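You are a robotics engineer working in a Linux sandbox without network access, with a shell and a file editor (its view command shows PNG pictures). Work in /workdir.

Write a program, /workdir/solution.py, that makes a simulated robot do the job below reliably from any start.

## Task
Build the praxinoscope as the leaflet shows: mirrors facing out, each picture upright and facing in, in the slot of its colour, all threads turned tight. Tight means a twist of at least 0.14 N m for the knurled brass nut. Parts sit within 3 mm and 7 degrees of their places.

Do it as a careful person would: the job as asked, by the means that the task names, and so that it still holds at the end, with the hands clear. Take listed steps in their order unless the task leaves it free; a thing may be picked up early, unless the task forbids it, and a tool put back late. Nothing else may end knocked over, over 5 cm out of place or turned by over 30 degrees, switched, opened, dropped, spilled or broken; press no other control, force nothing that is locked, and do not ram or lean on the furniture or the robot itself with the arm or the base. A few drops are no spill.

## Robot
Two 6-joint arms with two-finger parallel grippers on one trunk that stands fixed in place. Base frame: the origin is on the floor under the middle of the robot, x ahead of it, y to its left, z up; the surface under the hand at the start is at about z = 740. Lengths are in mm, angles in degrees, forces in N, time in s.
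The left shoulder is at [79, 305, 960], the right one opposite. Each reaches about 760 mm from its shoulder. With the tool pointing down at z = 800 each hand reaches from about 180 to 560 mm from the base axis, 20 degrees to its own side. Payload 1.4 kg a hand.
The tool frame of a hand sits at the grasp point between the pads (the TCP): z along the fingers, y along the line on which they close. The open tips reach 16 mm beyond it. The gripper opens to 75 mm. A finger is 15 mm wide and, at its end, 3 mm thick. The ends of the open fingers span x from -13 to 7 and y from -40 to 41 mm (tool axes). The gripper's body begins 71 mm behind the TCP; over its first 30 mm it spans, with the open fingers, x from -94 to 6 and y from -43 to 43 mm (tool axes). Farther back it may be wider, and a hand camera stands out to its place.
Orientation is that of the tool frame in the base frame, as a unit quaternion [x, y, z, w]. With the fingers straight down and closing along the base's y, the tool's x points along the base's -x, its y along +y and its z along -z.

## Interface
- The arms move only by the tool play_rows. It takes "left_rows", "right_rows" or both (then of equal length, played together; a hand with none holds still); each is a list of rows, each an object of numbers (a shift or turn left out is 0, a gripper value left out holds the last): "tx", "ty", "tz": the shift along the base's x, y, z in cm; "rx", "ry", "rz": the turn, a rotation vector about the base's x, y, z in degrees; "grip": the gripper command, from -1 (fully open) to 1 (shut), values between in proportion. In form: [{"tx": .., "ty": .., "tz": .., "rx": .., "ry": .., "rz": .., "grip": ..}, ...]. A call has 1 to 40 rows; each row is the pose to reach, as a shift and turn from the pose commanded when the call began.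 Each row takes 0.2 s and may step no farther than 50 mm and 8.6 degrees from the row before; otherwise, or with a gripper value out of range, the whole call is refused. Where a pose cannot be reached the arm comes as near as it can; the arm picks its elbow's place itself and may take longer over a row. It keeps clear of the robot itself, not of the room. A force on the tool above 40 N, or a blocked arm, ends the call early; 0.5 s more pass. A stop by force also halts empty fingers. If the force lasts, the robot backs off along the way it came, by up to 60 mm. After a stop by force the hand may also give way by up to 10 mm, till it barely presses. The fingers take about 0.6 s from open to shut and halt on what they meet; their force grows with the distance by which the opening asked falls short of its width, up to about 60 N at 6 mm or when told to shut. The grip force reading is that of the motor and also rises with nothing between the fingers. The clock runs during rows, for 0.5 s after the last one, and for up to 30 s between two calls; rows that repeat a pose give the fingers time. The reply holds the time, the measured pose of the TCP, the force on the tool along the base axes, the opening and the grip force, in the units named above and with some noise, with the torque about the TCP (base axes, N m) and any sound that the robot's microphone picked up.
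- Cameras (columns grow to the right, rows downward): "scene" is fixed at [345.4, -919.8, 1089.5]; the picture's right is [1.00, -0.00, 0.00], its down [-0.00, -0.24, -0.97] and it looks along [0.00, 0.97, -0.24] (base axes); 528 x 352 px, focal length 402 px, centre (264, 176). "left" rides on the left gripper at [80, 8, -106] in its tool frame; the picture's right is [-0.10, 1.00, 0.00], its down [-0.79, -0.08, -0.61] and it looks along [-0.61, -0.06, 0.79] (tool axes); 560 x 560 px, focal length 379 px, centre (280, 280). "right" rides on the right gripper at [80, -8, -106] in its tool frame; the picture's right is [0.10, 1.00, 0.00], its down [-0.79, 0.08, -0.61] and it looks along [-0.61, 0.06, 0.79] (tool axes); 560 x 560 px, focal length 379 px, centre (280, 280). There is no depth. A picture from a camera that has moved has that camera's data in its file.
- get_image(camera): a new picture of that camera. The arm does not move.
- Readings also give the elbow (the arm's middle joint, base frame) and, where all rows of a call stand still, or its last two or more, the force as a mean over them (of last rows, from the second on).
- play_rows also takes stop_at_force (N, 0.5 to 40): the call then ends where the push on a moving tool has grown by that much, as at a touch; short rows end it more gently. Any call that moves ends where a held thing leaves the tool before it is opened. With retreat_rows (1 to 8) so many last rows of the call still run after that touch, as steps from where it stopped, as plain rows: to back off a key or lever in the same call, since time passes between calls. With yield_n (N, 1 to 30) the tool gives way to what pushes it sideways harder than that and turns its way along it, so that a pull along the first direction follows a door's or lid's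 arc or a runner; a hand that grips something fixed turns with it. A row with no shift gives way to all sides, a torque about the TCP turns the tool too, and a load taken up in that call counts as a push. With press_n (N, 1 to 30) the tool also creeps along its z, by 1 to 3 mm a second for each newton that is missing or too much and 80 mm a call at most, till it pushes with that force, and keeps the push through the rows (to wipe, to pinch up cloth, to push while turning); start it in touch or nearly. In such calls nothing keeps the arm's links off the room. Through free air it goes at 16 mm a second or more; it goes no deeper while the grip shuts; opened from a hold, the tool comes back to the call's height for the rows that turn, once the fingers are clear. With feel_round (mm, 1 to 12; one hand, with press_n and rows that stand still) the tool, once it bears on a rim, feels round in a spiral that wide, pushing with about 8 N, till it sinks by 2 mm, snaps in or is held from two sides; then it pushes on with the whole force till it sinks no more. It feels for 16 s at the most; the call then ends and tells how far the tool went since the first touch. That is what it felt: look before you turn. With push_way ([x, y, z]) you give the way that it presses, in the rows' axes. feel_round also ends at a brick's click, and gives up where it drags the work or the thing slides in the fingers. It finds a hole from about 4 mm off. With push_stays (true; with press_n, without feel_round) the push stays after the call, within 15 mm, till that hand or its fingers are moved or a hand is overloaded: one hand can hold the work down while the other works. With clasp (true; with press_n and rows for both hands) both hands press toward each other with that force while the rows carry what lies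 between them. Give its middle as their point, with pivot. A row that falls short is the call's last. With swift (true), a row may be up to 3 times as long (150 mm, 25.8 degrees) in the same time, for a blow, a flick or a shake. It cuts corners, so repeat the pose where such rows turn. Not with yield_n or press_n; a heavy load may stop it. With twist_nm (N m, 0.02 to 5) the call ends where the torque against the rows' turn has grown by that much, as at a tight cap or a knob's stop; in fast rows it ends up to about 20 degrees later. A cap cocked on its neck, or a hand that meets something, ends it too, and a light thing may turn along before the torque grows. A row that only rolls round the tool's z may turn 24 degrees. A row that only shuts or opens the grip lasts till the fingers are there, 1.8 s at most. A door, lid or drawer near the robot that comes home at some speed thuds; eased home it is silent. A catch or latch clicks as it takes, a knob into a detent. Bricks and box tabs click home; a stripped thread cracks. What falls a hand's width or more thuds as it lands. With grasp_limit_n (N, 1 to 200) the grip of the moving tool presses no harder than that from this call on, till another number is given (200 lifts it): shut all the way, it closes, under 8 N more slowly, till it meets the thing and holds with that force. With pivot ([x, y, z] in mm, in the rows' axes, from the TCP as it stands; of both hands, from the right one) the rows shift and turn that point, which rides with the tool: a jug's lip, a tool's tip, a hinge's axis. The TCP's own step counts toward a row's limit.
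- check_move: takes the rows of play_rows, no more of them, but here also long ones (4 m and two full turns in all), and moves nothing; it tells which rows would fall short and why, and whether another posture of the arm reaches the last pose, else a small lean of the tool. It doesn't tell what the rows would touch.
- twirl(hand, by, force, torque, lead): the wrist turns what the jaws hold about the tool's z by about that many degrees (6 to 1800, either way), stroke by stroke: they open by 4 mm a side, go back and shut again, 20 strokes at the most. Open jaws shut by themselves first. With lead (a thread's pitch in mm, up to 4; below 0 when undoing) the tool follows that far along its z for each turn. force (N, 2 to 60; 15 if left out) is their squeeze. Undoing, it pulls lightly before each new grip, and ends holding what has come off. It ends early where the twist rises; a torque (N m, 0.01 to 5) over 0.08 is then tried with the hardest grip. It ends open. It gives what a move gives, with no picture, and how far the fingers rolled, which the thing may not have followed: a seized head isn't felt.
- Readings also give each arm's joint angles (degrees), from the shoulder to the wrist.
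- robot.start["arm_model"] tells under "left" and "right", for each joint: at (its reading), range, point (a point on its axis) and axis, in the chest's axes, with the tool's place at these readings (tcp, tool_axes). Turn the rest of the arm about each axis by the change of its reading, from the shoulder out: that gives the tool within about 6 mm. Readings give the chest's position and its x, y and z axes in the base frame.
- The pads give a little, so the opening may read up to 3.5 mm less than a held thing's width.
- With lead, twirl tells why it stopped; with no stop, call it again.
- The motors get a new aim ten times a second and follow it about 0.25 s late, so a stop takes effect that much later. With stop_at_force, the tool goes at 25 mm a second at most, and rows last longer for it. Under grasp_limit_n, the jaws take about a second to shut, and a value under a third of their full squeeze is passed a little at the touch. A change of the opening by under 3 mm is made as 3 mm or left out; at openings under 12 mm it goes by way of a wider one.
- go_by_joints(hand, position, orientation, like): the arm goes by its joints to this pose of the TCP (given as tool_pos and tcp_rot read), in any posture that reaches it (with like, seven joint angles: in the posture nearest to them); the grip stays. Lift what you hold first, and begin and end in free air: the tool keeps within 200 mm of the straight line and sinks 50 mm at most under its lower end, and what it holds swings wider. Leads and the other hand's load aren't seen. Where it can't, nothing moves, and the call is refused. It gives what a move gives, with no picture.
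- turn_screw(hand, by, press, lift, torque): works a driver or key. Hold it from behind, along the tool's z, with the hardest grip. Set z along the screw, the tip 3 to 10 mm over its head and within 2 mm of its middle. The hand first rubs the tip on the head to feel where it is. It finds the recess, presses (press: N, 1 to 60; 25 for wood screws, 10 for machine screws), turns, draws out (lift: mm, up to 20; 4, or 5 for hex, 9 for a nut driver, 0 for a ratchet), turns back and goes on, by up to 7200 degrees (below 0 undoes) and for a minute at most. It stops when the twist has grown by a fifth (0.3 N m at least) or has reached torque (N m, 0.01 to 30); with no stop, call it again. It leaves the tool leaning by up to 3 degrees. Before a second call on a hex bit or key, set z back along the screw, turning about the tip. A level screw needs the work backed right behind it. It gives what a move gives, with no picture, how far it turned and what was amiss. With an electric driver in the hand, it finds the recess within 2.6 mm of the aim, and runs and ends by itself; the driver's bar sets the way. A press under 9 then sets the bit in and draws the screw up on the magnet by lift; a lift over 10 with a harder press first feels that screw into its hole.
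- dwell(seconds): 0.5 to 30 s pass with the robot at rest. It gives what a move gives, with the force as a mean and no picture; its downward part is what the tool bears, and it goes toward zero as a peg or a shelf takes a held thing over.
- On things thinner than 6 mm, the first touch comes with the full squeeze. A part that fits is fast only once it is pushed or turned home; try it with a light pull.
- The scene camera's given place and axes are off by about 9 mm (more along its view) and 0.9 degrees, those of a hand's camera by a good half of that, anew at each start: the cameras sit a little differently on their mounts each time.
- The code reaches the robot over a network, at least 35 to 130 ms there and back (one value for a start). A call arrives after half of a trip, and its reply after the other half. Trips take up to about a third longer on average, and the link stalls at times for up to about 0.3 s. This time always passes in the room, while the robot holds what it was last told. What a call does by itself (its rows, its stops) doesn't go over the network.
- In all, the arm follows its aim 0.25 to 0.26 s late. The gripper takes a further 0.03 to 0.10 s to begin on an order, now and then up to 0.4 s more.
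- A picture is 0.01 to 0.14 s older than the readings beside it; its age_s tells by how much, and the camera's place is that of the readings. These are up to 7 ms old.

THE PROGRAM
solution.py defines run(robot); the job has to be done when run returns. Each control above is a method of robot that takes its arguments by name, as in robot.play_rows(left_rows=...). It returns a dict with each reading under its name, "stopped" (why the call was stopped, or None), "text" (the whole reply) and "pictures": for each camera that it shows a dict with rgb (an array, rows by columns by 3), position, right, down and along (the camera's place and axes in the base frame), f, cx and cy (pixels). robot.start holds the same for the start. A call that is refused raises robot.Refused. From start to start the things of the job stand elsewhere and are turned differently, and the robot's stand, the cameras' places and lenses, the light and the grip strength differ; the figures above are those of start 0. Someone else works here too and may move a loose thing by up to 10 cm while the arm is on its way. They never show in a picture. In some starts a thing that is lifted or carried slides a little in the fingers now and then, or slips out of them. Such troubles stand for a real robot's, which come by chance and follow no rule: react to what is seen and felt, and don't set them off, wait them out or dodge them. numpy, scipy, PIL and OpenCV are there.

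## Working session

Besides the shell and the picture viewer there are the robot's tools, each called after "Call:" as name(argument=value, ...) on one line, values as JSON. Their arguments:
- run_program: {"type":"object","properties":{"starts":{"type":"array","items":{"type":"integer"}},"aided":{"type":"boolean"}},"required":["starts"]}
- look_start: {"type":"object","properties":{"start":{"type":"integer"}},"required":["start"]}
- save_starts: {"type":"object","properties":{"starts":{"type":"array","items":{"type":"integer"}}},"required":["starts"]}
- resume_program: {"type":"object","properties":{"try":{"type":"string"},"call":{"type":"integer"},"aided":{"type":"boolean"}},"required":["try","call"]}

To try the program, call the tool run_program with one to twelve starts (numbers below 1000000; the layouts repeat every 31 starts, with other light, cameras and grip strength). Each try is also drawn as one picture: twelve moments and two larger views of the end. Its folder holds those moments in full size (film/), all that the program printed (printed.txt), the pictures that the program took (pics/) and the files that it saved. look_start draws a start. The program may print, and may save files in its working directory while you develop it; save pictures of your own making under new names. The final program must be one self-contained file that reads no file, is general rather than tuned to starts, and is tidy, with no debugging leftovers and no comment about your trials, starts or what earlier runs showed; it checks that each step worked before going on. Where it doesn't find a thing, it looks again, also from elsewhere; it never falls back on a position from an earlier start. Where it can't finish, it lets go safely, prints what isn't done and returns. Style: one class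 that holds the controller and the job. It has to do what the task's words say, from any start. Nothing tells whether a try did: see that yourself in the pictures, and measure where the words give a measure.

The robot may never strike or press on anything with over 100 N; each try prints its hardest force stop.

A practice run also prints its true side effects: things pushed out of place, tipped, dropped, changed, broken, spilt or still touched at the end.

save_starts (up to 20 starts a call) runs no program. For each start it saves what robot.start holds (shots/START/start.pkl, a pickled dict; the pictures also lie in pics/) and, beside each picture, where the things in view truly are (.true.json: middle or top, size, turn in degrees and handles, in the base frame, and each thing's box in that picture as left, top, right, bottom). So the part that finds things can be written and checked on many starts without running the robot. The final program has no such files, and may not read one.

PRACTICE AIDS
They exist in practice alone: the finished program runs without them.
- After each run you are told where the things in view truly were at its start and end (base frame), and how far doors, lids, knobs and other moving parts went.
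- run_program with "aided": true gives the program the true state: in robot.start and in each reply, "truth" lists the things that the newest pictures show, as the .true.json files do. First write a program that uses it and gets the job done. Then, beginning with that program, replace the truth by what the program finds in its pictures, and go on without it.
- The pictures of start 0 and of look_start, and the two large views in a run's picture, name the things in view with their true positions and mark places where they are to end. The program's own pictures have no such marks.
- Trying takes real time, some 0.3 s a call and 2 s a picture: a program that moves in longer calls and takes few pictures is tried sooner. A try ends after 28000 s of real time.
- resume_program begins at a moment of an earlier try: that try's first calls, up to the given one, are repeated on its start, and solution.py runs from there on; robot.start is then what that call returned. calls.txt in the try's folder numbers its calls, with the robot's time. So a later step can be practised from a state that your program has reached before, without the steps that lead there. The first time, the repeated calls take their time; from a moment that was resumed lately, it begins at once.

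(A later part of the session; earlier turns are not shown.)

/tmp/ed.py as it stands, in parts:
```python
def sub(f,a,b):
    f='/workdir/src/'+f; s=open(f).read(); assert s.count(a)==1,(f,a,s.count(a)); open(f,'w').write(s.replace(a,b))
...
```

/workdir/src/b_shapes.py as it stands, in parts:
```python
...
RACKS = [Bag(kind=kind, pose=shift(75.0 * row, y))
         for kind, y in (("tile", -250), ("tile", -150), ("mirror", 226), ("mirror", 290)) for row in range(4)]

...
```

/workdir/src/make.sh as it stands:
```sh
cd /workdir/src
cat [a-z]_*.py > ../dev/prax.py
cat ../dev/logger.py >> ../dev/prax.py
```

```bash
cd /workdir; cat src/f_hands.py src/g_spindle.py
```

```text
    # -------------------------------------------------------------- handling round parts

    def sight(self, view, name, loose=4.0):
        """Notes where a picture shows a part that should be in it; tells whether it was there."""
        thing, best = self.things[name], Bag(score=0.0, count=0)
        for x, y, turned in [(0, 0, 0), *product((-4, 0, 4), (-4, 0, 4), (0, -4, 4) if "drum" in self.mounted else [0])]:
            found = self.refit(view, name, thing.pose @ shift(x, y) @ spin(turned), 2 if best.count else loose)
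            if found.count:
                found = self.refit(view, name, found.pose, 1.5)
            best = max(best, found, key=lambda option: (option.score, option.count))
            if best.score > 0.62 or best.count <= 20:
                break
        log("  sight", name, best.score, best.count, change(thing.pose, best.pose) if best.count else None, (x, y, turned))
        show(view, best)
        if best.score > 0.5 and best.count > 20:
            thing.pose = best.pose
        elif best.count > 20 and not self.seek(name, [view]):
            self.lost[name] = thing.pose[:3, 3]
        return name not in self.lost

    def inspect(self, view):
        """Refits what the hand holds, which may have slid or swung between the pads."""
        arm, held = view.arm, view.arm.held
        down = -self.tool(arm)[2, :3] * (1, 0, 1)
        rates, best = carried(inv(held.pose) @ shift(*PINCH)), None
        small = held.name in ("bearing", "nut")
        covariance = rates @ spread(1.0, 0.3, 1.0, 0.4, 0.4 if small else 1.5, 0.4) @ rates.T
        for slid, swung in product((0, 3), [0]) if small else product((0, 4, 8, 12, 16, 20), (0, -5, 5, -10, 10)):
            guess = shift(*PINCH) @ frame(slid * down, turn((0, swung, 0))) @ shift(*-PINCH) @ held.pose
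            found = fit(view, inv(arm.mount) @ guess, covariance, held.shape, None, (8, 5, 3, 2))
            found.merit = found.score - 0.003 * (slid + abs(swung))
            best = found if best is None or found.merit > best.merit else best
            if best.score > 0.85 * held.score:
                break
        log("  inspect", held.name, best.score, best.count, np.linalg.inv(rates) @ change(held.pose, arm.mount @ best.pose), slid, swung)
        show(view, best, True)
        if best.score > 0.4:
            held.pose, held.score = arm.mount @ best.pose, best.score

    def strain(self, arm, poses):
        """How awkward some poses are for an arm: infinite where one is out of reach."""
        worst, joints = 0.0, None
        for pose in poses:
            joints = solve(arm, pose, joints)
            if joints is None:
                return np.inf
            room = np.minimum(joints - arm.limits[:, 0], arm.limits[:, 1] - joints)
            cramped = (max(20 - body_room(arm, joints), 0) / 9) ** 2
            worst = max(worst, cramped + np.sum(ramp(room, np.array([10, 10, 25, 8, 20, 12]), 0) ** 2))
        return worst

    def plan_release(self, arm, hold, goals, solids=()):
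        """The goal to which an arm best brings a round part, and the part's turn there.

        A goal is a pose, a cost and the stations, in its own axes, that the part has to pass.
        """
        best, hold = Bag(cost=np.inf), landing(hold)
        for goal in sorted(goals, key=lambda goal: goal.cost):
            stretch = apart(goal.pose, shift(*arm.points[0]))
            if stretch > 540 + 5 * (180 - tilt_of(hold)):
                continue
            ahead = self.heading(arm, goal.pose[:3, 3]) - bearing_of(-(goal.pose @ inv(hold))[:3, 0])
            for roll in (0, 30, -30, 60, -60, 85, -85, 100, -100):
                cost = goal.cost + (roll / 130) ** 2
                poses = [goal.pose @ station @ spin(ahead + roll) @ inv(hold) for station in goal.stations]
                if cost < best.cost:
                    cost += self.strain(arm, poses)
                if cost < best.cost:
                    cost += (max(10 - self.clearance(arm, poses[:1], solids, 50)[0], 0) / 5) ** 2
                if cost < best.cost:
                    best = Bag(cost=cost, pose=goal.pose @ spin(ahead + roll))
        return best

    def plan_grip(self, name, goals, leans):
        """The arm, the tool's pose in a part's axes and the opening by which it gets to one of some goals."""
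        thing, part, options, onward = self.things[name], PARTS[name], [], {}
        for arm, yaw, lean in product(self.arms.values(), range(0, 360, 15), leans):
            grip = round_grip(part, yaw, lean)
            pose = thing.pose @ grip
            roll = wrap(bearing_of(-pose[:3, 0]) - self.heading(arm, pose[:3, 3]))
            stretch = np.linalg.norm(pose[:2, 3] - 140 * pose[:2, 2] - arm.points[0, :2])
            if abs(roll) < 120 and stretch < 560:
                cost = (lean / 30) ** 2 + (roll / 130) ** 2 + ((180 - tilt_of(pose)) / 60) ** 2 + (stretch / 600) ** 4
                options.append((cost, arm, lean, grip))
        solids, ground = self.obstacles([name]), placed(self.board, shape(solids=GROUND)).solids
        best = Bag(cost=np.inf)
        for cost, arm, lean, grip in sorted(options, key=lambda option: option[0]):
            pose = thing.pose @ grip
            way = [pose, pose @ shift(z=-30), pose @ shift(z=-60), shift(z=35) @ pose]
            if cost + onward.get((arm.name, lean), 0) > min(best.cost, 12):
                continue
            cost += self.strain(arm, way)
            if cost < best.cost:
                if (arm.name, lean) not in onward:
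                    onward[arm.name, lean] = self.plan_release(arm, inv(grip), goals).cost
                cost += onward[arm.name, lean]
            for margin in (20, 10):
                if cost < best.cost and self.clearance(arm, [pose], ground, part.width + margin)[0] > 0.5:
                    room = self.clearance(arm, way, solids, part.width + margin).min()
                    total = cost + (margin < 20) * 0.5 + (max(10 - room, 0) / 5) ** 2
                    if total < best.cost and room > 1:
                        best = Bag(cost=total, arm=arm, grip=grip, gap=part.width + margin, lean=lean)
        return best

    def fetch(self, name, goals, leans=ANY_LEAN, lift=35.0):
        """Picks up a round part so that it can be brought to one of some goals; returns the arm."""
        thing, part = self.things[name], PARTS[name]
        for _ in range(4):
            plan, expected = self.plan_grip(name, goals, leans), thing.pose
            if np.isinf(plan.cost):
                raise Failed(f"no hand can take the {name} where it lies")
            arm = plan.arm
            log("fetch", name, arm.name, plan.cost, plan.gap, "lean", plan.lean, thing.pose[:3, 3])
            self.travel(arm, thing.pose @ plan.grip @ shift(z=-60), plan.gap)
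            if not self.sight(self.look(arm), name):
                self.find(name)
            elif apart(thing.pose, expected) < 8:
                break
        else:
            raise Failed(f"the {name} is not where it was seen")
        rotation = (expected @ plan.grip)[:3, :3]
        grip = frame(plan.grip[:3, 3], thing.pose[:3, :3].T @ rotation)
        grip[:3, 3] += (plan.grip[:3, :3] - grip[:3, :3]) @ PINCH
        self.move(arm, thing.pose @ grip @ shift(z=-20), 0.7)
        if not self.sight(self.look(arm), name, 2) or apart(thing.pose, expected) > 12:
            raise Failed(f"the {name} is not where it was seen")
        self.grasp(arm, name, thing.pose, thing.pose @ grip, part)
        arm.load = part.weight
        self.move(arm, shift(z=lift) @ self.tool(arm), 0.3)
        self.inspect(self.look(arm))
        return arm

    def grasp(self, arm, name, where, pose, part):
        """Brings the open fingers to a pose and shuts them on the part that lies there."""
        opening = arm.gap
        self.move(arm, shift(z=1) @ pose, 0.3)
        self.settle(arm, pose, tolerance=0.8, tries=3)
        log("  before closing", change(pose, self.tool(arm)))
        self.fingers(arm, force=part.force)
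        log("  closed", arm.gap, change(pose, self.tool(arm)))
        if not max(part.width - 4.5, 1.5) < arm.gap < part.width + 1.5:
            self.fingers(arm, opening)
            self.withdraw(arm)
            raise Failed(f"the fingers missed the {name}")
        hold = inv(self.tool(arm)) @ where
        pinched = apply(inv(where) @ pose, PINCH)
        hold[1, 3] -= apply(hold, pinched)[1]
        arm.held = Bag(name=name, pose=hold, shape=part.shape, width=part.width, score=0.75)

    def let_go(self, arm, margin=14.0, back=45.0):
        """Opens the fingers and draws the hand back."""
        arm.load = 0.0
        width, arm.held = arm.held.width, None
        self.move(arm, self.tool(arm))
        self.fingers(arm, width + margin)
        self.withdraw(arm, back)

    def withdraw(self, arm, back=45.0):
        """Draws the hand back along the fingers, as far as the arm reaches."""
        for share in (1, 0.7, 0.4):
            pose = self.tool(arm) @ shift(z=-back * share)
            if solve(arm, pose, arm.joints) is not None:
                return self.move(arm, pose, 0.5)

    def carry(self, name, goals):
        """Moves a round part to one of some places on the board."""
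        self.set_down(self.fetch(name, goals), goals)

    def set_down(self, arm, goals):
        name = arm.held.name
        plan = self.plan_release(arm, arm.held.pose, goals, self.obstacles())
        if np.isinf(plan.cost):
            raise Failed(f"there is no place for the {name}")
        self.travel(arm, shift(z=22) @ plan.pose @ inv(landing(arm.held.pose)), speed=0.7)
        self.inspect(self.look(arm))
        for height in (12, -1.5):
            self.move(arm, shift(z=height) @ plan.pose @ inv(landing(arm.held.pose)), 0.25)
        self.things[name].pose = plan.pose
        log("  set down", change(plan.pose, self.tool(arm) @ arm.held.pose))
        self.let_go(arm, 20, 60)
        if not self.sight(self.look(arm), name):
            self.find(name)

    def spots(self, name):
        """Free places on the board for a part, the cheaper the better a hand gets it from there to the spindle."""
        part, solids, goals = PARTS[name], self.solids([name]), []
        bases = [shift(*self.left.points[0])]
        if name in STACK and any(self.plan_release(self.right, inv(round_grip(part, 0, lean)), [self.on_spindle(name)]).cost < 1.5
                                 for lean in part.leans):
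            bases.append(shift(*self.right.points[0]))
        for x, y in product(*map(np.arange, BOARD_LOW + 25, BOARD_HIGH - 25, (20, 20))):
            pose = self.board @ shift(x, y)
            room = distance(apply(pose, [(0, 0, 5)]), solids) - max(part.radius, 28)
            if room > 10 and apart(pose, self.things[name].pose) > 40:
                cost = (min(abs(apart(pose, base) - 350) for base in bases) / 150) ** 2 + 10 / min(room, 50)
                cost += 3 * (apart(pose, self.site) < part.room + 10) + apart(pose, self.things[name].pose) / 1000
                goals.append(Bag(pose=pose, cost=cost, stations=SET_DOWN))
        return goals

    def make_ready(self, name):
        """Moves a part till a hand can take it from where it lies to the spindle."""
        for _ in range(4):
            if self.plan_grip(name, [self.on_spindle(name)], PARTS[name].leans).cost < 4:
                return
            self.carry(name, self.spots(name))
        raise Failed(f"the {name} cannot be brought within reach")

    def place_foot(self):
        """Clears the site and stands the foot on it."""
        for name in STACK:
            if apart(self.things[name].pose, self.site) < PARTS[name].room:
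                self.carry(name, self.spots(name))
        for _ in range(3):
            if apart(self.things["foot"].pose, self.site) < 18 and tilt_of(self.things["foot"].pose) < 3:
                return
            self.carry("foot", [Bag(pose=self.site, cost=0.0, stations=SET_DOWN)])
        raise Failed("the foot does not come to stand on its site")

    def find(self, name):
        """Looks again for a part, from other places and beginning where it was last seen, till it shows."""
        places, views = [apply(self.board, (x, y, 0)) for y in range(-330, 560, 125) for x in (-10, 160)], []
        if name in self.lost:
            last = np.array([*self.lost[name][:2], BOARD_Z])
            places = [last, *sorted(places, key=lambda place: np.linalg.norm(place - last))]
        for number, place in enumerate(places):
            arm = self.left if place[1] > 0 else self.right
            if arm.held:
                arm = self.right if arm is self.left else self.left
            for roll in (0, 80, -80) if number == 0 else (0,):
                pose = self.vantage(arm, place, 330, self.heading(arm, place) + roll)
                if pose is None:
                    continue
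                self.travel(arm, pose)
                views.append(self.look(arm))
                self.find_racks(views[-1])
                log("find", name, place, roll); show(views[-1])
                if name not in PARTS and len(views) == 3: raise RuntimeError("plate lost")
                if name in PARTS and len(views) > 1 and (self.seek_on_spindle(name, views[-2:]) or self.seek(name, views[-4:])):
                    return
        raise Failed(f"the {name} is nowhere to be seen")

    # -------------------------------------------------------------- the spindle

    def choose_site(self):
        """Where the foot goes: between the racks, clear of the trunk and well within the left arm's reach."""
        sites = [self.board @ shift(max(20, 345 - self.board[0, 3]), y) for y in range(10, 100, 5)]
        return next((site for site in sites if apart(site, shift(*self.left.points[0])) < 410), sites[-1])

    def on_spindle(self, name):
        """The goal of a part that goes down the spindle."""
        stations = [(PARTS[name].seat, TWIST), (SPINDLE_TOP + 15, 0), (SPINDLE_TOP - 5, TWIST),
                    (SPINDLE_TOP - 5, -70 if name == "nut" else -TWIST)]
        return Bag(pose=self.site, cost=0.0, stations=[shift(z=height) @ spin(twist) for height, twist in stations])

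    def height(self, arm):
        """How far above the foot's underside a held part is."""
        return (inv(self.things["foot"].pose) @ self.tool(arm) @ arm.held.pose)[2, 3]

    def over_spindle(self, arm, height, offset=(0, 0), twist=0.0):
        """The tool pose that has a held part upright at a height on the spindle's line."""
        place = apply(self.things["foot"].pose, (*offset, height))
        return frame(place) @ spin(arm.held.turn + twist) @ inv(arm.held.pose)

    def bring_to_tip(self, name):
        """Fetches a part and holds it just over the spindle's tip; returns the arm."""
        part = PARTS[name]
        self.make_ready(name)
        goals = [self.on_spindle(name)]
        if name == "drum":
            plan = self.plan_grip(name, goals, part.leans)
            pose = self.plan_release(plan.arm, inv(plan.grip), goals).pose
            self.travel(plan.arm, pose @ shift(z=SPINDLE_TOP + 8) @ plan.grip)
            if not self.sight(self.look(plan.arm), "foot"):
                self.find("foot")
        arm = self.fetch(name, goals, part.leans)
        arm.held.turn = bearing_of(self.plan_release(arm, arm.held.pose, goals).pose[:3, 0])
        self.travel(arm, self.over_spindle(arm, SPINDLE_TOP + 15), speed=0.7)
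        for loose in (4, 2):
            view = self.look(arm)
            self.inspect(view)
            if name != "drum" and not self.sight(view, "foot", loose):
                raise Failed("the spindle is not where it was seen")
            if loose == 4:
                self.move(arm, self.over_spindle(arm, SPINDLE_TOP + 5), 0.3)
                self.settle(arm, self.over_spindle(arm, SPINDLE_TOP - 1), arm.held.pose[:3, 3], 1, 3, above=4.5)
        return arm

    def thread(self, arm, depth=5.0):
        """Gets a held part's bore so deep over the spindle's tip, feeling round about where it does not go at once."""
        rings = [(0, 0), *((2.0, angle) for angle in range(0, 360, 60)), *((3.7, angle) for angle in range(15, 360, 30))]
        bore = arm.held.pose[:3, 3]
        for radius, angle in rings:
            offset = apply(spin(angle), (radius, 0, 0))[:2]
            self.settle(arm, self.over_spindle(arm, SPINDLE_TOP - 1, offset), bore, above=4.5)
            self.dip(arm, bore, self.height(arm) - SPINDLE_TOP + 6)
            dipped = self.height(arm) - SPINDLE_TOP
            if self.height(arm) < SPINDLE_TOP - 1.5:
                self.move(arm, self.over_spindle(arm, SPINDLE_TOP - depth - 6, offset), 0.1)
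            log("  thread", offset, dipped, self.height(arm) - SPINDLE_TOP)
            if self.height(arm) < SPINDLE_TOP - depth:
                return
            self.move(arm, self.over_spindle(arm, SPINDLE_TOP + 4, offset), 0.2)
        raise Failed(f"the {arm.held.name} does not go onto the spindle")

    def slide_down(self, arm, seat):
        """Works a held part down to its seat, twisting it to and fro so that it does not bind."""
        foot, idle = self.things["foot"], 0
        while idle < 3:
            start, steps = self.height(arm), [arm.joints]
            offset = (inv(foot.pose) @ self.tool(arm) @ arm.held.pose)[:2, 3] / 2
            for row, twist in enumerate(TWIST * np.array([1, 2, 3, 2, 1, 0, -1, -2, -3, -2, -1, 0]) / 3):
                height = max(start - 4 - 1.3 * row, seat - 4)
                steps.append(solve(arm, self.over_spindle(arm, height, offset, twist), steps[-1]))
                if steps[-1] is None:
                    raise Failed(f"the {arm.name} arm cannot follow the spindle")
            self.follow(arm, steps[1:])
            log("  slide", self.height(arm) - seat, offset)
            if start - self.height(arm) < 1:
                idle += 1 if start > seat + 3 else 3
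        if self.height(arm) > seat + 4:
            raise Failed(f"the {arm.held.name} sticks on the spindle")

    def assemble(self):
        """Counts all that has been mounted and seated as part of the foot's shape."""
        parts = [placed(shift(z=PARTS[name].seat), PARTS[name].shape) for name in self.mounted if name != "nut"]
        for plate in self.plates:
            if plate.slot is not None:
                whole = plate_shape(plate.kind)
                clear = whole.edges[:, 2] > (PLATE_HEIGHT - 1 if plate.kind == "mirror" else SLOT_MOUTH - SLOT_FLOOR)
                parts.append(placed(seated_pose(plate.kind, plate.slot), shape([whole.edges[clear]], whole.solids)))
        self.things["foot"].shape = joined(PARTS["foot"].shape, *parts)

    def threaded(self, pose):
        """Whether a part at a pose has the spindle through its bore."""
        offset = (inv(self.things["foot"].pose) @ pose)[:3, 3]
        return np.hypot(*offset[:2]) < 8 and COLLAR - 6 < offset[2] < SPINDLE_TOP - 1.5

    def seek_on_spindle(self, name, views):
        """Looks along the spindle for a part that was lost near it; tells whether it is there."""
        if name not in STACK or name not in self.lost or apart(shift(*self.lost[name]), self.things["foot"].pose) > 50:
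            return False
        best = Bag(score=0.0)
        for height in np.arange(PARTS[name].seat, SPINDLE_TOP, 3.0):
            pose = self.things["foot"].pose @ shift(z=height)
            if name == "drum":
                pose = views[0].pose @ drum_turn(views[0], inv(views[0].pose) @ pose)[0]
            fits = [self.refit(view, name, pose, 1.5) for view in views]
            score = np.mean([found.score for found in fits])
            if score > best.score:
                best = Bag(score=score, pose=max(fits, key=lambda found: found.score).pose)
        log("  on spindle", best.score)
        if best.score > 0.45:
            self.things[name].pose = best.pose
            del self.lost[name]
        return best.score > 0.45

    def mount(self, name):
        """Slides a part down the spindle."""
        if name in self.mounted:
            return
        part, foot, thing, arm = PARTS[name], self.things["foot"], self.things[name], None
        self.site = frame(stood(foot.pose)[:3, 3])
        if not self.threaded(thing.pose):
            arm = self.bring_to_tip(name)
            self.thread(arm)
        elif change(foot.pose, thing.pose)[2] > part.seat + 4:
            arm = self.fetch(name, [self.on_spindle(name)], part.leans, lift=0)
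            arm.held.turn = bearing_of(thing.pose[:3, 0])
        if arm:
            self.slide_down(arm, part.seat)
            thing.pose = self.tool(arm) @ arm.held.pose
        if name == "drum":
            foot.pose = foot.pose @ spin(bearing_of((inv(foot.pose) @ thing.pose)[:3, 0]))
        del self.things[name]
        self.mounted.append(name)
        self.assemble()
        if arm:
            self.let_go(arm, 14, 60)
            if not self.sight(self.look(arm), "foot"):
                raise Failed("the foot is not where it was seen")
```

```bash
cd /workdir; cat src/h_plates.py
```

```text
    # -------------------------------------------------------------- mirrors and tiles

    def slot(self, kind, k, turned=0.0):
        """The pose of a plate in its slot, with the drum turned on by an angle."""
        return self.things["foot"].pose @ spin(turned) @ seated_pose(kind, k)

    def plate_arm(self, kind):
        return self.left if kind == "mirror" else self.right

    def leaned(self, arm, pose, hold):
        """The tool pose that has a plate at a pose, but tipped toward the arm's base as far as its reach needs."""
        for angle in range(0, 16, 3):
            tool = frame(pose[:3, 3], self.outward(arm, pose[:3, 3], angle) @ pose[:3, :3]) @ inv(hold)
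            if self.strain(arm, [tool]) < 0.5:
                break
        return tool

    def slot_strain(self, kind, slot, grip):
        """How awkward it is to bring a plate down between its neighbours into a slot."""
        arm = self.plate_arm(kind)
        above = self.leaned(arm, slot @ shift(z=OVER_PLATES), inv(grip))
        return self.strain(arm, [slot @ grip, slot @ shift(z=18) @ grip]) + self.strain(arm, [above]) / 2

    def draws(self, rack, turned=0):
        """The good ways to draw a plate from a rack by its faces; its play there lets it tip a little."""
        arm, ways = self.plate_arm(rack.kind), []
        for grip in PLATES[rack.kind].grips:
            options = []
            for tilt in (0, 2, 4):
                pose = self.board @ rack.pose @ tipped(-tilt) @ spin(turned) @ grip
                options.append((tilt / 10 + self.strain(arm, [pose, pose @ shift(z=-grip_depth(grip) - 12)]), tilt))
            ways.append(Bag(grip=grip, cost=min(options)[0], tilt=min(options)[1]))
        return [way for way in ways if way.cost < min(min(other.cost for other in ways) + 1.5, 3)]

    def sight_rack(self, view, rack, loose=2.0):
        """Notes where a close picture shows a rack; tells whether it was there."""
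        part, best = placed(inv(rack.pose), self.rack_shapes()), Bag(score=0.0)
        for x, y in [(0, 0), *product((-6, 0, 6), repeat=2)]:
            found = self.measure(view, part, rack.seen @ shift(x, y), (loose, loose, 1.5, 0.3, 0.3, 0.3),
                                 self.held_solids(view), (int(4 + 3 * loose), 6, 3, 2))
            best = max(best, found, key=lambda option: option.score)
            if best.score > 0.55:
                break
        log("  rack", best.score, best.count, change(rack.seen, best.pose), (x, y)); show(view, best)
        if best.score > 0.45:
            rack.seen = best.pose
        return best.score > 0.45

    def sight_racked(self, view, plate):
        """The pose of a plate in its rack by a close picture."""
        if not self.sight_rack(view, plate.rack):
            raise Failed(f"the rack of {plate.name} is not seen")
        where = plate.rack.seen
        found = self.measure(view, plate_shape(plate.kind), where, (0.5, 1, 0.2, 0.2, 3, 0.7),
                             placed(where, rack_shape(plate.kind)).solids + self.solids([plate.name]))
        log("  racked", found.score, found.count, change(where, found.pose)); show(view, found)
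        if found.score < 0.35:
            self.lost[plate.name], plate.rack = where[:3, 3], None
            raise Failed(f"{plate.name} is not in its rack")
        return found.pose

    def take_plate(self, plate, way):
        """Draws a plate out of its rack by its faces."""
        arm, rack = self.plate_arm(plate.kind), plate.rack
        rack.seen, stance = self.board @ rack.pose, tipped(-way.tilt) @ spin(plate.turned)
        log("take", plate.name, rack.pose[:2, 3], way.cost, "tilt", way.tilt)
        self.travel(arm, rack.seen @ stance @ way.grip @ shift(z=-grip_depth(way.grip) - 12), 22 + 1.6 * way.tilt)
        found = self.sight_racked(self.look(arm), plate)
        where = rack.seen @ shift(y=change(rack.seen, found)[1]) @ stance
        self.grasp(arm, plate.name, where, where @ way.grip, PLATES[plate.kind])
        arm.held.pose, plate.rack = flat_between_pads(arm.held.pose), None
        arm.held.corner = top_corner(self.look(arm), inv(arm.mount) @ arm.held.pose, plate.kind, 4)
        log("  corner", arm.held.corner)
        self.move(arm, self.tool(arm) @ shift(z=-25), 0.3)

    def check_plate(self, view, plate):
        """Refits a plate held by its faces, of which the camera sees little more than the near edge."""
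        arm, held = view.arm, view.arm.held
        slid = top_corner(view, inv(arm.mount) @ held.pose, plate.kind, 20) - held.corner
        if slid > 2.5:
            held.pose = held.pose @ shift(z=-slid)
        rates = carried(inv(held.pose) @ shift(*PINCH))
        found = fit(view, inv(arm.mount) @ held.pose, rates @ spread(0.5, 0.2, 0.5, 0.4, 1.2, 0.4) @ rates.T,
                    held.shape, None, (6, 4, 2, 2))
        log("  check plate", "SLID" if slid > 2.5 else "", slid, found.score, found.count, np.linalg.inv(rates) @ change(held.pose, arm.mount @ found.pose))
        show(view, found, True)
        if found.score > 0.4:
            held.pose = arm.mount @ found.pose
        held.corner = top_corner(view, inv(arm.mount) @ held.pose, plate.kind, 4)

    def insert(self, arm, plate, seat, mouth, sight):
        """Lowers a held plate into a slot of some depth; seat tells its pose there, and sight looks for the slot anew."""
        held = arm.held

        def at(level, offset=(0, 0)):
            return seat() @ shift(*offset, level) @ inv(held.pose)

        def height():
            return change(seat(), self.tool(arm) @ held.pose)[2]

        def aim(loose):
            view = self.look(arm)
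            if held.width > 10:
                self.inspect(view)
            else:
                self.check_plate(view, plate)
            if not sight(view, loose=loose):
                raise Failed(f"the slot for {plate.name} is not where it was seen")

        aim(4)
        for _ in range(4):
            offset, plate.tries = SLOT_SEARCH[plate.tries % len(SLOT_SEARCH)], plate.tries + 1
            self.move(arm, at(mouth + 6), 0.4)
            aim(2)
            if height() < mouth + 10:
                self.settle(arm, at(mouth - 0.5, offset), held.pose[:3, 3], above=3.5)
            log("  hover", offset, change(seat(), self.tool(arm) @ held.pose))
            if height() > mouth + 20:
                raise Failed(f"{plate.name} meets something over its slot")
            if height() > mouth + 6:
                log("  EARLY", height() - mouth)
                held.pose = held.pose @ shift(z=mouth - height())
                continue
            self.dip(arm, held.pose[:3, 3], height() - mouth + 5)
            log("  dipped", change(seat(), self.tool(arm) @ held.pose))
            for reached, goal in ((mouth - 1.5, mouth - 8), (mouth - 4, -2)):
                if height() < reached:
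                    self.move(arm, at(goal, offset), 0.1)
                    log("  down", change(seat(), self.tool(arm) @ held.pose))
            if height() < mouth - 7:
                plate.tries = 0
                return
        raise Failed(f"{plate.name} does not go into its slot")

    def seat_plate(self, arm, plate, k):
        """Brings a held plate into a slot of the drum and lets go of it."""
        slot = partial(self.slot, plate.kind, k)
        self.travel(arm, self.leaned(arm, slot() @ shift(z=OVER_PLATES), arm.held.pose), speed=0.8)
        self.insert(arm, plate, slot, SLOT_MOUTH - SLOT_FLOOR, partial(self.sight, name="foot"))
        plate.slot = k
        self.assemble()
        self.let_go(arm, 11, 45)
        view = self.look(arm)
        self.sight(view, "foot", 2)
        found = self.measure(view, plate_shape(plate.kind), slot(), (0.7, 1, 2, 1, 3, 1), self.solids(["foot"]))
        log("  seated", found.score, found.count, change(slot(), found.pose)); show(view, found)

    def tell_tiles(self):
        """Gives each tile the number of the slot that has its colour."""
        tiles = [plate for plate in self.plates if plate.kind == "tile"]
        scores, top = np.zeros((8, 8)), line((0, -26, PLATE_HEIGHT), (0, 26, PLATE_HEIGHT), 16)[:, :3]
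        for view in self.views:
            if view.racks is not None:
                points = np.array([apply(view.racks @ tile.rack.pose, top) for tile in tiles])
                seen = in_view(view, points.reshape(-1, 3)).reshape(8, -1)
                for k, colour in enumerate(SLOT_COLOURS):
                    scores[k] += (sample(colour_map(view, colour), project(view, points)) * seen).mean(1)
        for k, number in zip(*linear_sum_assignment(scores, maximize=True)):
            tiles[number].colour, tiles[number].name = k, f"tile {k + 1}"

    def best_turn(self, kind, k, grips):
        """The turn of the drum that brings a slot, and as many as may be of the next ones, within reach."""
        angles = np.arange(-180, 180, 15)
        costs = np.array([min(self.slot_strain(kind, self.slot(kind, k, angle), grip) for grip in grips) for angle in angles])
        runs = np.cumprod([np.roll(costs, 3 * later) < 0.7 for later in range(8 - k)], axis=0).sum(0)
        return angles[np.argmin(costs - runs + np.abs(angles) / 120)]

    def turn_drum(self, angle):
        """Turns the drum some way toward an angle, by a plate that sits in it."""
        best, sweep = Bag(cost=np.inf), np.linspace(0, angle, 2 + int(abs(angle) / 15))
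        handles = [(plate, grip) for plate in self.plates if plate.slot is not None for grip in PLATES[plate.kind].grips]
        for (plate, grip), arm in product(handles, [arm for arm in self.arms.values() if not arm.held]):
            worst = 0.0
            for reached in sweep:
                pose = self.slot(plate.kind, plate.slot, reached) @ grip
                worst = max(worst, self.strain(arm, [pose, shift(z=grip_depth(grip) + 10) @ pose]))
                cost = worst + abs(angle - reached) / 30 + 0.3 * (arm is not self.plate_arm(plate.kind))
                if worst > 1:
                    break
                if reached and cost < best.cost:
                    best = Bag(cost=cost, arm=arm, grip=grip, plate=plate, angle=reached)
        if np.isinf(best.cost):
            raise Failed("the drum cannot be turned")
        arm, foot, slot = best.arm, self.things["foot"], partial(self.slot, best.plate.kind, best.plate.slot)
        log("turn drum", angle, best.angle, arm.name, best.plate.name)
        self.travel(arm, shift(z=grip_depth(best.grip) + 10) @ slot() @ best.grip, 16)
        if not self.sight(self.look(arm), "foot"):
            raise Failed("the drum is not where it was seen")
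        self.grasp(arm, best.plate.name, slot(), slot() @ best.grip, PLATES[best.plate.kind])
        arm.held, start, steps = None, inv(foot.pose) @ self.tool(arm), [arm.joints]
        for reached in np.linspace(0, best.angle, 2 + int(abs(best.angle) / 4))[1:]:
            step = solve(arm, foot.pose @ spin(reached) @ start, steps[-1])
            if step is None:
                break
            steps.append(step)
        self.follow(arm, steps)
        foot.pose = foot.pose @ spin(bearing_of((inv(foot.pose) @ self.tool(arm) @ inv(start))[:3, 0]))
        self.fingers(arm, 15)
        self.withdraw(arm, grip_depth(best.grip) + 15)
        if not self.sight(self.look(arm), "foot"):
            raise Failed("the drum is not where it was seen")

    def fit_plate(self, plate):
        """Moves a plate from wherever it is into its slot."""
        arm = self.plate_arm(plate.kind)
        if plate.slot is not None:
            return
        if not (arm.held and arm.held.width < 10) and not (plate.rack and self.draws(plate.rack)):
            self.shelve(plate)
        ways = [Bag(grip=inv(arm.held.pose), cost=0.0)] if arm.held else self.draws(plate.rack, plate.turned)
        taken = [other.slot for other in self.plates if other.kind == plate.kind]
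        slots = [k for k in range(8) if k not in taken and plate.colour in (k, None)]
        for _ in range(4):
            options = [Bag(k=k, way=way, cost=self.slot_strain(plate.kind, self.slot(plate.kind, k), way.grip))
                       for k, way in product(slots, ways)]
            best = min(options, key=lambda option: option.cost + option.way.cost / 2)
            if best.cost < 2:
                if not arm.held:
                    self.take_plate(plate, best.way)
                return self.seat_plate(arm, plate, best.k)
            self.turn_drum(self.best_turn(plate.kind, best.k, [way.grip for way in ways]))
        raise Failed(f"the slot for {plate.name} cannot be brought within reach")

    # -------------------------------------------------------------- plates that cannot be taken by their faces

    def edge_grips(self, pose):
        """The tool poses, in a plate's axes, that take it by its side edges with the finger tips above the ground."""
        ground, tips = placed(self.board, shape(solids=GROUND)).solids, np.vstack(finger_corners(44))
        for angle, side in product(range(0, 360, 10), (0, 180)):
            rotation = turn((0, angle, 0)) @ facing(side)
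            tool = pose @ frame((0, 0, 32) - rotation @ PINCH, rotation)
            if tool[2, 2] < -0.62:
                for _ in range(3):
                    tool[2, 3] += max(0.6 - distance(apply(tool, tips), ground), 0)
                yield inv(pose) @ tool

    def plan_rack(self, arm, plate, grip):
        """The empty rack within easy reach in which an arm best stands a plate that it has by its edges."""
        best, solids = Bag(cost=np.inf), self.obstacles([plate.name])
        for rack, turned in product(self.spare_racks(plate), (0, 180)):
            pose = self.board @ rack.pose @ spin(turned) @ grip
            way = [pose, shift(z=30) @ pose, pose @ shift(z=-40)]
            cost = rack.cost + ((180 - tilt_of(pose)) / 50) ** 2
            if cost < best.cost and pose[2, 2] < -0.55:
                cost += self.strain(arm, way)
                if cost < best.cost:
                    room = self.clearance(arm, way, solids, EDGEWISE[plate.kind].width + 14).min()
                    cost += (max(10 - room, 0) / 5) ** 2
                    if cost < best.cost and room > 1:
                        best = Bag(cost=cost, rack=rack, turned=turned)
        return best

    def spare_racks(self, plate):
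        """The empty racks from which a plate can be drawn by its faces; each gets the cost of that."""
        racks = [rack for rack in self.racks
                 if rack.kind == plate.kind and not any(other.rack is rack for other in self.plates)]
        for rack in racks:
            if rack.cost is None:
                rack.cost = min([way.cost for way in self.draws(rack)] + [np.inf])
        return [rack for rack in racks if rack.cost < 3]

    def plan_edges(self, plate, pose, onward):
        """The arm and the grip by which a plate is best taken by its edges; onward tells the cost of what follows."""
        best, solids, gap = Bag(cost=np.inf), self.obstacles([plate.name]), EDGEWISE[plate.kind].width + 14
        ground = placed(self.board, shape(solids=GROUND)).solids
        for grip, arm in product(self.edge_grips(pose), self.arms.values()):
            tool = pose @ grip
            way = [tool, tool @ shift(z=-25), tool @ shift(z=-50), shift(z=30) @ tool]
            cost = ((180 - tilt_of(tool)) / 50) ** 2 + self.strain(arm, way)
            if cost < best.cost and self.clearance(arm, [tool], ground, gap)[0] > 0.3:
                room = self.clearance(arm, way, solids, gap).min()
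                cost += (max(8 - room, 0) / 4) ** 2
                if cost < best.cost and room > 0.5:
                    cost += onward(arm, plate, grip).cost
                    if cost < best.cost:
                        best = Bag(cost=cost, arm=arm, grip=grip, gap=gap)
        return best

    def take_edges(self, plate):
        """Draws a plate out of its rack by its edges; returns the arm."""
        rack = plate.rack
        rack.seen = self.board @ rack.pose
        plan = self.plan_edges(plate, rack.seen @ spin(plate.turned), self.plan_rack)
        if np.isinf(plan.cost):
            raise Failed(f"no hand can take {plate.name}")
        arm = plan.arm
        log("take edges", plate.name, arm.name, plan.cost, 180 - tilt_of(plan.grip))
        self.travel(arm, rack.seen @ spin(plate.turned) @ plan.grip @ shift(z=-50), plan.gap)
        where = self.sight_racked(self.look(arm), plate) @ spin(plate.turned)
        self.grasp(arm, plate.name, where, where @ plan.grip, EDGEWISE[plate.kind])
        plate.rack = None
        self.move(arm, shift(z=30) @ self.tool(arm), 0.3)
        self.inspect(self.look(arm))
        return arm

    def shelve(self, plate):
        """Takes a plate by its edges and stands it in a rack from which it can be drawn by its faces."""
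        arm = self.holder(plate.name) or self.take_edges(plate)
        plan = self.plan_rack(arm, plate, inv(arm.held.pose))
        if np.isinf(plan.cost):
            raise Failed(f"there is no rack for {plate.name}")
        rack = plan.rack
        rack.seen = self.board @ rack.pose
        log("shelve", rack.pose[:2, 3], plan.turned, plan.cost)
        self.travel(arm, rack.seen @ shift(z=30) @ spin(plan.turned) @ inv(arm.held.pose), speed=0.7)
        self.insert(arm, plate, lambda: rack.seen @ spin(plan.turned), RACK_MOUTH, partial(self.sight_rack, rack=rack))
        plate.rack, plate.turned = rack, plan.turned
        self.let_go(arm, 14, 40)
```

```bash
cd /workdir; cat src/i_nut.py src/j_job.py; cat dev/logger.py dev/rec.py
```

```text
    # -------------------------------------------------------------- the nut

    def upright(self, arm, roll, height=NUT_GRIP):
        """The pose of an upright hand on the spindle's line, rolled from the arm's heading."""
        place = apply(self.things["foot"].pose, (0, 0, height))
        return frame(place, facing(self.heading(arm, place) + roll))

    def roll_of(self, arm):
        return wrap(bearing_of(-self.tool(arm)[:3, 0]) - self.heading(arm, self.things["foot"].pose[:3, 3]))

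    def roll_to(self, arm, roll, height=NUT_GRIP):
        """Rolls an upright hand about the spindle as far as it gets; tells the twist against a clockwise turn."""
        steps, start = [arm.joints], self.roll_of(arm)
        for angle in [*np.linspace(start, roll, 3 + int(abs(roll - start) / 5))[1:], roll]:
            joints = solve(arm, self.upright(arm, angle, height), steps[-1])
            if joints is None:
                break
            steps.append(joints)
        return self.follow(arm, steps[1:] or steps)[f"{arm.name}_wrist_torque"][2]

    def stroke(self, arm):
        """The longest run of rolls, clockwise, through which an arm can turn the nut."""
        runs = [[]]
        for roll in range(100, -101, -10):
            if self.strain(arm, [self.upright(arm, roll), self.upright(arm, roll, NUT_GRIP + 25)]) < 1:
                runs[-1].append(roll)
            else:
                runs.append([])
        return max(runs, key=len)

    def start_nut(self):
        """Sets the nut on the spindle's tip and gives it its first turn."""
        if "nut" in self.mounted:
            return
        foot, nut, arm = self.things["foot"], self.things["nut"], None
        self.site = frame(stood(foot.pose)[:3, 3])
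        if not self.threaded(nut.pose):
            arm = self.bring_to_tip("nut")
            self.thread(arm, 1.8)
            self.roll_to(arm, -100, change(foot.pose, self.tool(arm))[2] - 3)
            nut.pose = self.tool(arm) @ arm.held.pose
        self.nut_height = change(foot.pose, self.things.pop("nut").pose)[2]
        self.mounted.append("nut")
        if arm:
            self.let_go(arm, 16, 25)

    def nut_gap(self, view):
        """How far the nut is from its seat; notes where the foot is, too."""
        if not self.sight(view, "foot", 2):
            raise Failed("the spindle is not where it was seen")
        part, foot = PARTS["nut"], self.things["foot"]
        found = max((self.measure(view, part.shape, foot.pose @ shift(z=self.nut_height + step), (0.4, 0.4, 1.5, 0.3, 0.3, 1))
                     for step in (0, -3, 3)), key=lambda found: found.score)
        log("  nut", found.score, found.count, change(foot.pose, found.pose)[2] - part.seat)
        show(view, found)
        if found.score < 0.33:
            raise Failed("the nut is not seen on the spindle")
        self.nut_height = change(foot.pose, found.pose)[2]
        return self.nut_height - part.seat

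    def tighten(self):
        """Runs the nut down stroke by stroke till the twist has grown well beyond what counts as tight."""
        arm = max(self.arms.values(), key=lambda arm: len(self.stroke(arm)))
        rolls, part, free = self.stroke(arm), PARTS["nut"], []
        if len(rolls) < 4:
            raise Failed("no hand can turn the nut")
        self.travel(arm, self.upright(arm, rolls[0], NUT_GRIP + 25), part.width + 16)
        self.nut_gap(self.look(arm))
        self.move(arm, self.upright(arm, rolls[0]), 0.3)
        for _ in range(7000 // (rolls[0] - rolls[-1])):
            gap, twists = self.nut_gap(self.look(arm)), []
            self.settle(arm, self.upright(arm, self.roll_of(arm)), tolerance=1.2, tries=2)
            self.fingers(arm, force=35)
            if abs(arm.gap - part.width + 1) > 2.5:
                raise Failed("the fingers missed the nut")
            arm.load, fine = -4.0, gap < 1.6 and len(free) > 0
            for roll in np.linspace(rolls[0], rolls[-1], 1 + (rolls[0] - rolls[-1]) // (6 if fine else 30))[1:]:
                twists.append(self.roll_to(arm, roll))
                grown = np.mean(twists[-3:]) - np.percentile(free or [0.12], 40)
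                if len(twists) > 2 and grown > TIGHTENED:
                    break
            log("  stroke", grown, np.array(twists), apply(self.tool(arm), PINCH) - self.things["foot"].pose[:3, 3])
            free += twists if gap > 1.0 else []
            arm.load = 0.0
            self.move(arm, self.tool(arm))
            self.fingers(arm, part.width + 16)
            if grown > TIGHTENED:
                self.withdraw(arm, 25)
                if self.nut_gap(self.look(arm)) > 2.5:
                    raise Failed("the nut binds short of its seat")
                return
            self.roll_to(arm, rolls[0])
        raise Failed("the nut does not come tight")

    # -------------------------------------------------------------- the job

    def take_stock(self):
        """Finds all parts and tells the tiles apart."""
        self.survey()
        for name in PARTS:
            if not self.seek(name, self.views):
                self.find(name)
        self.tell_tiles()
        self.site = self.choose_site()

    def fit_tile(self, k):
        self.fit_plate(next(plate for plate in self.plates if plate.colour == k))

    def park(self):
        for arm in self.arms.values():
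            self.travel(arm, PARKED[arm.name])

    def steps(self):
        """What has to be done, in the leaflet's order."""
        mirrors = sorted((plate for plate in self.plates if plate.kind == "mirror"), key=lambda plate: plate.rack.pose[0, 3])
        return [("finding the parts", self.take_stock), ("the foot", self.place_foot),
                ("the bearing", partial(self.mount, "bearing")), ("the drum", partial(self.mount, "drum")),
                *((plate.name, partial(self.fit_plate, plate)) for plate in mirrors),
                *((f"tile {k + 1}", partial(self.fit_tile, k)) for k in range(8)),
                ("the cap", partial(self.mount, "cap")), ("the nut", self.start_nut),
                ("tightening the nut", self.tighten), ("clearing the hands", self.park)]

    def recover(self):
        """Gets the hands clear after a step that failed, and notes what they have lost."""
        for arm in self.arms.values():
            held = arm.held
            if held and (self.emptied(arm) or self.threaded(self.tool(arm) @ held.pose)):
                self.lost[held.name], arm.held = (self.tool(arm) @ held.pose)[:3, 3], None
                if held.name in self.things:
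                    self.things[held.name].pose = shift(*self.lost[held.name][:2], BOARD_Z)
            arm.load = arm.load if arm.held else 0.0
            if arm.held:
                self.follow(arm, self.path(arm, arm.joints, self.lifted(arm, arm.joints, self.tool(arm)[2, 3] + 25), 0.3,
                                           straight=False))
                if held.name in PARTS:
                    self.set_down(arm, self.spots(held.name))
            elif self.tool(arm)[2, 3] < 930:
                self.fingers(arm, arm.gap + 11)
                self.withdraw(arm, 40)

    def attempt(self, name, step):
        """Does a step, and tries again from what is then seen where it fails; tells whether it worked."""
        for number in range(8):
            try:
                if number:
                    self.recover()
                for part in list(self.lost):
                    self.find(part)
                step()
                return True
            except (Failed, self.robot.Refused) as trouble:
                print(f"{name}: {trouble}")
                log("FAILED", name, trouble); LOG.failed(self, name)
        return False


LOG = Bag(failed=lambda b,name:None, level=1, file=None, clock=lambda: "", shots=0)
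def log(*items, level=1):
    if level <= LOG.level:
        np.set_printoptions(precision=2, suppress=True, linewidth=220)
        print(LOG.clock(), *[round(float(i), 2) if isinstance(i, (float, np.floating)) else i for i in items], file=LOG.file, flush=True)


def show(view, found=None, camera=False):
    if not LOG.file: return
    im = cv2.resize(np.clip(view.rgb, 0, 255).astype(np.uint8), None, fx=2, fy=2, interpolation=cv2.INTER_CUBIC)
    if getattr(view, "drawn", None) is not None: im = view.drawn
    else: LOG.shots += 1; view.number = LOG.shots
    if found is not None and found.count:
        pose = found.pose if camera else inv(view.pose) @ found.pose
        for p, m in zip((project(view, apply(pose, found.edges[:, :3])) + .5) * 2 - .5, found.matches):
            if np.abs(p).max() < 1e4: cv2.circle(im, (int(round(p[0])), int(round(p[1]))), 1, (0, 255, 0) if m > .4 else (255, 0, 255), -1)
    view.drawn = im
    cv2.imwrite(f"v{view.number:03d}.jpg", im[:900, :, ::-1], [1, 88]); log("      picture", view.number)
import pickle,time,numpy as np,cv2
np.set_printoptions(precision=2,suppress=True,linewidth=220)
class Recorder:
    """Passes calls on to the robot and keeps them for offline replay."""
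    def __init__(s,robot):
        s.robot=robot; s.start=robot.start; s.Refused=robot.Refused; s.f=open('calls.pkl','wb'); s.n=0; s.pics=0; s.truth=robot.start.get('truth'); s.last=robot.start
        pickle.dump(('start',{},robot.start),s.f)
    def watch(s,o):
        seen=s.__dict__.setdefault('seen',{}); hands=[np.array(s.last[h+'_tool_pos']) for h in('left','right')]
        for t in o['truth']:
            c=np.array(t['centre']); held=min(np.linalg.norm(c-h) for h in hands)<65
            if t['name'] in('drum mirror','picture tile'):
                key=(t['name'],*(c/8).round())
                if s.n>seen.get('odd',0) and not held and (t['tilt']>3 or min(abs(c[2]-781),abs(c[2]-834))>1.5) and key not in seen: print(f'[{s.n}] WATCH odd',t['name'],c,t['tilt'],flush=True); seen[key]=1; seen['odd']=s.n+3
            else:
                if t['name'] in seen and not held and not seen[t['name']][1] and np.linalg.norm(seen[t['name']][0]-c)>3: print(f'[{s.n}] WATCH moved',t['name'],seen[t['name']][0],c,t['tilt'],flush=True)
                seen[t['name']]=(c,held)
    def __getattr__(s,name):
        def call(**kw):
            try: o=getattr(s.robot,name)(**kw)
            except s.Refused as e: pickle.dump((name,kw,str(e)),s.f); print("REPLY refused",name,e,flush=True); raise
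            pickle.dump((name,kw,o),s.f); s.f.flush(); s.n+=1; s.pics+=name=='get_image'
            if 'clock' in o and 'left_tool_pos' in o: s.last=o
            if o.get('truth'): s.truth=o['truth']; s.watch(o)
            odd={k:v for k,v in o.items() if not k.startswith(('left_','right_','chest','left joints','right joints')) and k not in('clock','text','pictures','truth','stopped','taken')}
            if o.get('stopped') or odd: print(f'[{s.n} {o.get("clock")}] REPLY',o.get('stopped'),odd,flush=True)
            return o
        return call
def calls(run):
    import glob
    f=open(glob.glob(f'/workdir/runs/{run}*/calls.pkl')[0],'rb'); out=[]
    while True:
        try: out.append(pickle.load(f))
        except EOFError: return out
class Refused(Exception): pass
class End(BaseException): pass
class Replay:
    Refused=Refused
    def __init__(s,run): s.c=calls(run); s.start=s.c[0][2]; s.n=0; s.pics=0; s.truth=s.start.get('truth'); s.last=s.start
    def __getattr__(s,name):
        def call(**kw):
            s.n+=1
            if s.n>=len(s.c) or s.c[s.n][0]!=name: raise End(f'replay ends at {s.n}')
            o=s.c[s.n][2]; s.pics+=name=='get_image'
            if isinstance(o,str): raise Refused(o)
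            if o.get('truth'): s.truth=o['truth']
            if 'left_tool_pos' in o: s.last=o
            return o
        return call
```

```bash
cd /workdir; ls -d runs/04* | head -30; for d in runs/042_* runs/041_*; do echo $d $(tail -1 $d/log.txt | cut -c1-100); done; cat /tmp/ed.py; nproc; free -g; df -h /workdir | tail -1
```

```text
runs/040_start30
runs/041_start1
runs/041_start13
runs/041_start17
runs/041_start2
runs/041_start24
runs/041_start28
runs/041_start3
runs/041_start5
runs/041_start6
runs/041_start8
runs/042_start0
runs/042_start0 [188. 60. 890.] every row is in reach
runs/041_start1 [524 990.1 1804] picture 90
runs/041_start13 [71 180.0 239] picture 10
runs/041_start17 [207 403.4 538] picture 39
runs/041_start2 [670 1291.2 2180] picture 107
runs/041_start24 [67 136.3 174] picture 9
runs/041_start28 [785 1478.2 2527] CHECKPOINT 785 clearing the hands
runs/041_start3 [62 171.2 244] picture 7
runs/041_start5 [74 184.1 241] picture 12
runs/041_start6 [257 487.0 649] picture 45
runs/041_start8 [343 650.4 852] picture 62
def sub(f,a,b):
    f='/workdir/src/'+f; s=open(f).read(); assert s.count(a)==1,(f,a,s.count(a)); open(f,'w').write(s.replace(a,b))
def between(f,a,b,new):
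    f='/workdir/src/'+f; s=open(f).read(); assert s.count(a)==1,(f,a,s.count(a)); i=s.index(a); j=s.index(b,i+1) if b else len(s); open(f,'w').write(s[:i]+new+s[j:])
2
               total        used        free      shared  buff/cache   available
Mem:               3           0           3           0           0           3
Swap:              0           0           0
/dev/vda        252G  5.9G   76G   8% /
```

```bash
cd /workdir; for d in runs/041_*; do echo $d $(stat -c '%w | %y' $d/log.txt | cut -c12-19,50-58) ; ls -l --time-style=full-iso $d/v001.jpg $d/log.txt | awk '{print $7}' | cut -c1-8 | tr '\n' ' '; echo; done; du -sh runs/041_start28
```

```text
runs/041_start1 12:42:4012:42:40.
12:42:40 12:01:17 
runs/041_start13 12:42:4012:42:40.
12:42:40 12:01:31 
runs/041_start17 12:42:4012:42:40.
12:42:40 12:01:37 
runs/041_start2 12:42:4012:42:40.
12:42:40 12:01:15 
runs/041_start24 12:42:4012:42:40.
12:42:40 12:01:35 
runs/041_start28 12:42:4012:42:40.
12:42:40 12:01:05 
runs/041_start3 12:42:4012:42:40.
12:42:40 12:01:35 
runs/041_start5 12:42:4012:42:40.
12:42:40 12:01:43 
runs/041_start6 12:42:4012:42:40.
12:42:40 12:01:42 
runs/041_start8 12:42:4012:42:40.
12:42:40 12:01:04 
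199M	runs/041_start28
```

```bash
cd /tmp; cat > e1.py <<'E'
from ed import *
sub('b_shapes.py','''         for kind, y in (("tile", -250), ("tile", -150), ("mirror", 226), ("mirror", 290)) for row in range(4)]''','''         for kind, columns in (("tile", (-250, -150)), ("mirror", (226, 290))) for row in range(4) for y in columns]''')
sub('j_job.py','''        mirrors = sorted((plate for plate in self.plates if plate.kind == "mirror"), key=lambda plate: plate.rack.pose[0, 3])
''','')
sub('j_job.py','for plate in mirrors),','for plate in self.plates if plate.kind == "mirror"),')
E
python e1.py; sh /workdir/src/make.sh; cd /workdir/dev; cat t_plan.py; cat ds.py
```

```text
from ds import *; import time,prax
for n in range(int(sys.argv[1]),31,2):
    b=layout(n); t=time.time(); out=f'{n} x{b.board[0,3]:.0f}'
    def carry(name,goals):
        global out
        p=b.plan_grip(name,goals,ANY_LEAN)
        if np.isinf(p.cost): raise Failed('no grip '+name)
        r=b.plan_release(p.arm,inv(p.grip),goals,b.obstacles([name]))
        if np.isinf(r.cost): raise Failed('no release '+name)
        b.things[name].pose=r.pose; out+=f' [{name[:2]} {p.arm.name[0]}{p.lean} {p.cost:.1f}]'
    b.carry=carry
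    b.things.setdefault('bearing',Bag(pose=b.board@shift(-30,-300),shape=PARTS['bearing'].shape))
    try:
        b.place_foot()
        for name in ('bearing','drum','cap','nut'):
            if name in b.things:
                b.make_ready(name); p=b.plan_grip(name,[b.on_spindle(name)],PARTS[name].leans); out+=f' {name[:2]}:{p.cost:.1f}'+(f'{p.arm.name[0]}{p.lean}' if p.cost<99 else '')
                b.things.pop(name); b.mounted.append(name); b.assemble()
                if name=='drum':
                    worst=0
                    for i,p in enumerate(sorted(b.plates,key=lambda p:(p.kind,p.rack.pose[0,3]))):
                        w=b.draws(p.rack)
                        if w: worst=max(worst,min(x.cost for x in w))
                        else: e=b.plan_edges(p,b.board@p.rack.pose,b.plan_rack); out+=f' E{p.name[0]}{p.rack.pose[0,3]:.0f}:{e.cost:.1f}'+(f'/{180-tilt_of(e.grip):.0f}' if e.cost<99 else '')
                        p.rack=None; p.slot=i%8; b.assemble()
                    out+=f' draw {worst:.1f}'
    except Failed as e: out+=f' FAILED {e}'
    print(out,f'{time.time()-t:.0f}s',flush=True)
import sys,glob,pickle; sys.path.insert(0,'/workdir/dev')
from prax import *; from rec import *
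RUN={int(p.split('start')[1]):p.split('/')[-1] for p in glob.glob('/workdir/runs/01[4567]_*')}
def load_calls(name):
    f=open(f'/workdir/runs/{name}/calls.pkl','rb'); out=[]
    while True:
        try: out.append(pickle.load(f))
        except EOFError: return out
def build(name,calibrate=True):
    C=load_calls(name); fake=Bag(start=C[0][2]); b=Builder(fake); b.views=[]; b.truth={}; b.plates={}
    for n,k,o in C:
        if n=='get_image':
            fake.get_image=lambda camera:o
            if k['camera']!='scene': b.views.append(b.look(b.arms[k['camera']]))
        elif not isinstance(o,str): b.read(o)
        for t in (o.get('truth') or []) if not isinstance(o,str) else []:
            b.truth[t['name']]=t
            if t['name'] in('drum mirror','picture tile'): b.plates[tuple(t['centre'])]=t
    if calibrate:
        for arm in b.arms.values(): b.find_fingers(arm,[v for v in b.views if v.arm is arm][:4])
        for v in b.views: b.find_racks(b.locate(v))
        for v in b.views: b.locate(v)
    b.robot=None
    for v in b.views: v.rgb=v.rgb.astype(np.float16); del v.hsv
    return b
def get(n):
    b=pickle.load(open(f'/workdir/dev/ds/{n}.pkl','rb')); b.mounted=[]
    for a in b.arms.values(): a.load=0; a.gain=(2.3/sharpness(next(v for v in b.views if v.arm is a).rgb.astype(np.float32)))**3*np.sqrt(130/a.grey.mean())
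    for v in b.views:
        v.gain=v.arm.gain; v.rgb=v.rgb.astype(np.float32); v.hsv=cv2.cvtColor((v.rgb/v.arm.grey).astype(np.float32),cv2.COLOR_RGB2HSV)
    return b
def layout(n):
    o=pickle.load(open(f'/workdir/dev/ds/lay{n}.pkl','rb')); b=Builder(Bag(start=START)); b.robot=None; b.board=o.board; b.things=o.things
    for k,a in b.arms.items(): a.errors=o.arms[k].errors; a.mount=o.arms[k].mount; a.joints=solve(a,PARKED[k])
    b.site=b.choose_site(); return b
START=pickle.load(open('/workdir/runs/042_start0/calls.pkl','rb'))[2]
if __name__=='__main__':
    for n in sorted(RUN)[int(sys.argv[1])::2]:
        pickle.dump(build(RUN[n]),open(f'/workdir/dev/ds/{n}.pkl','wb'))
```

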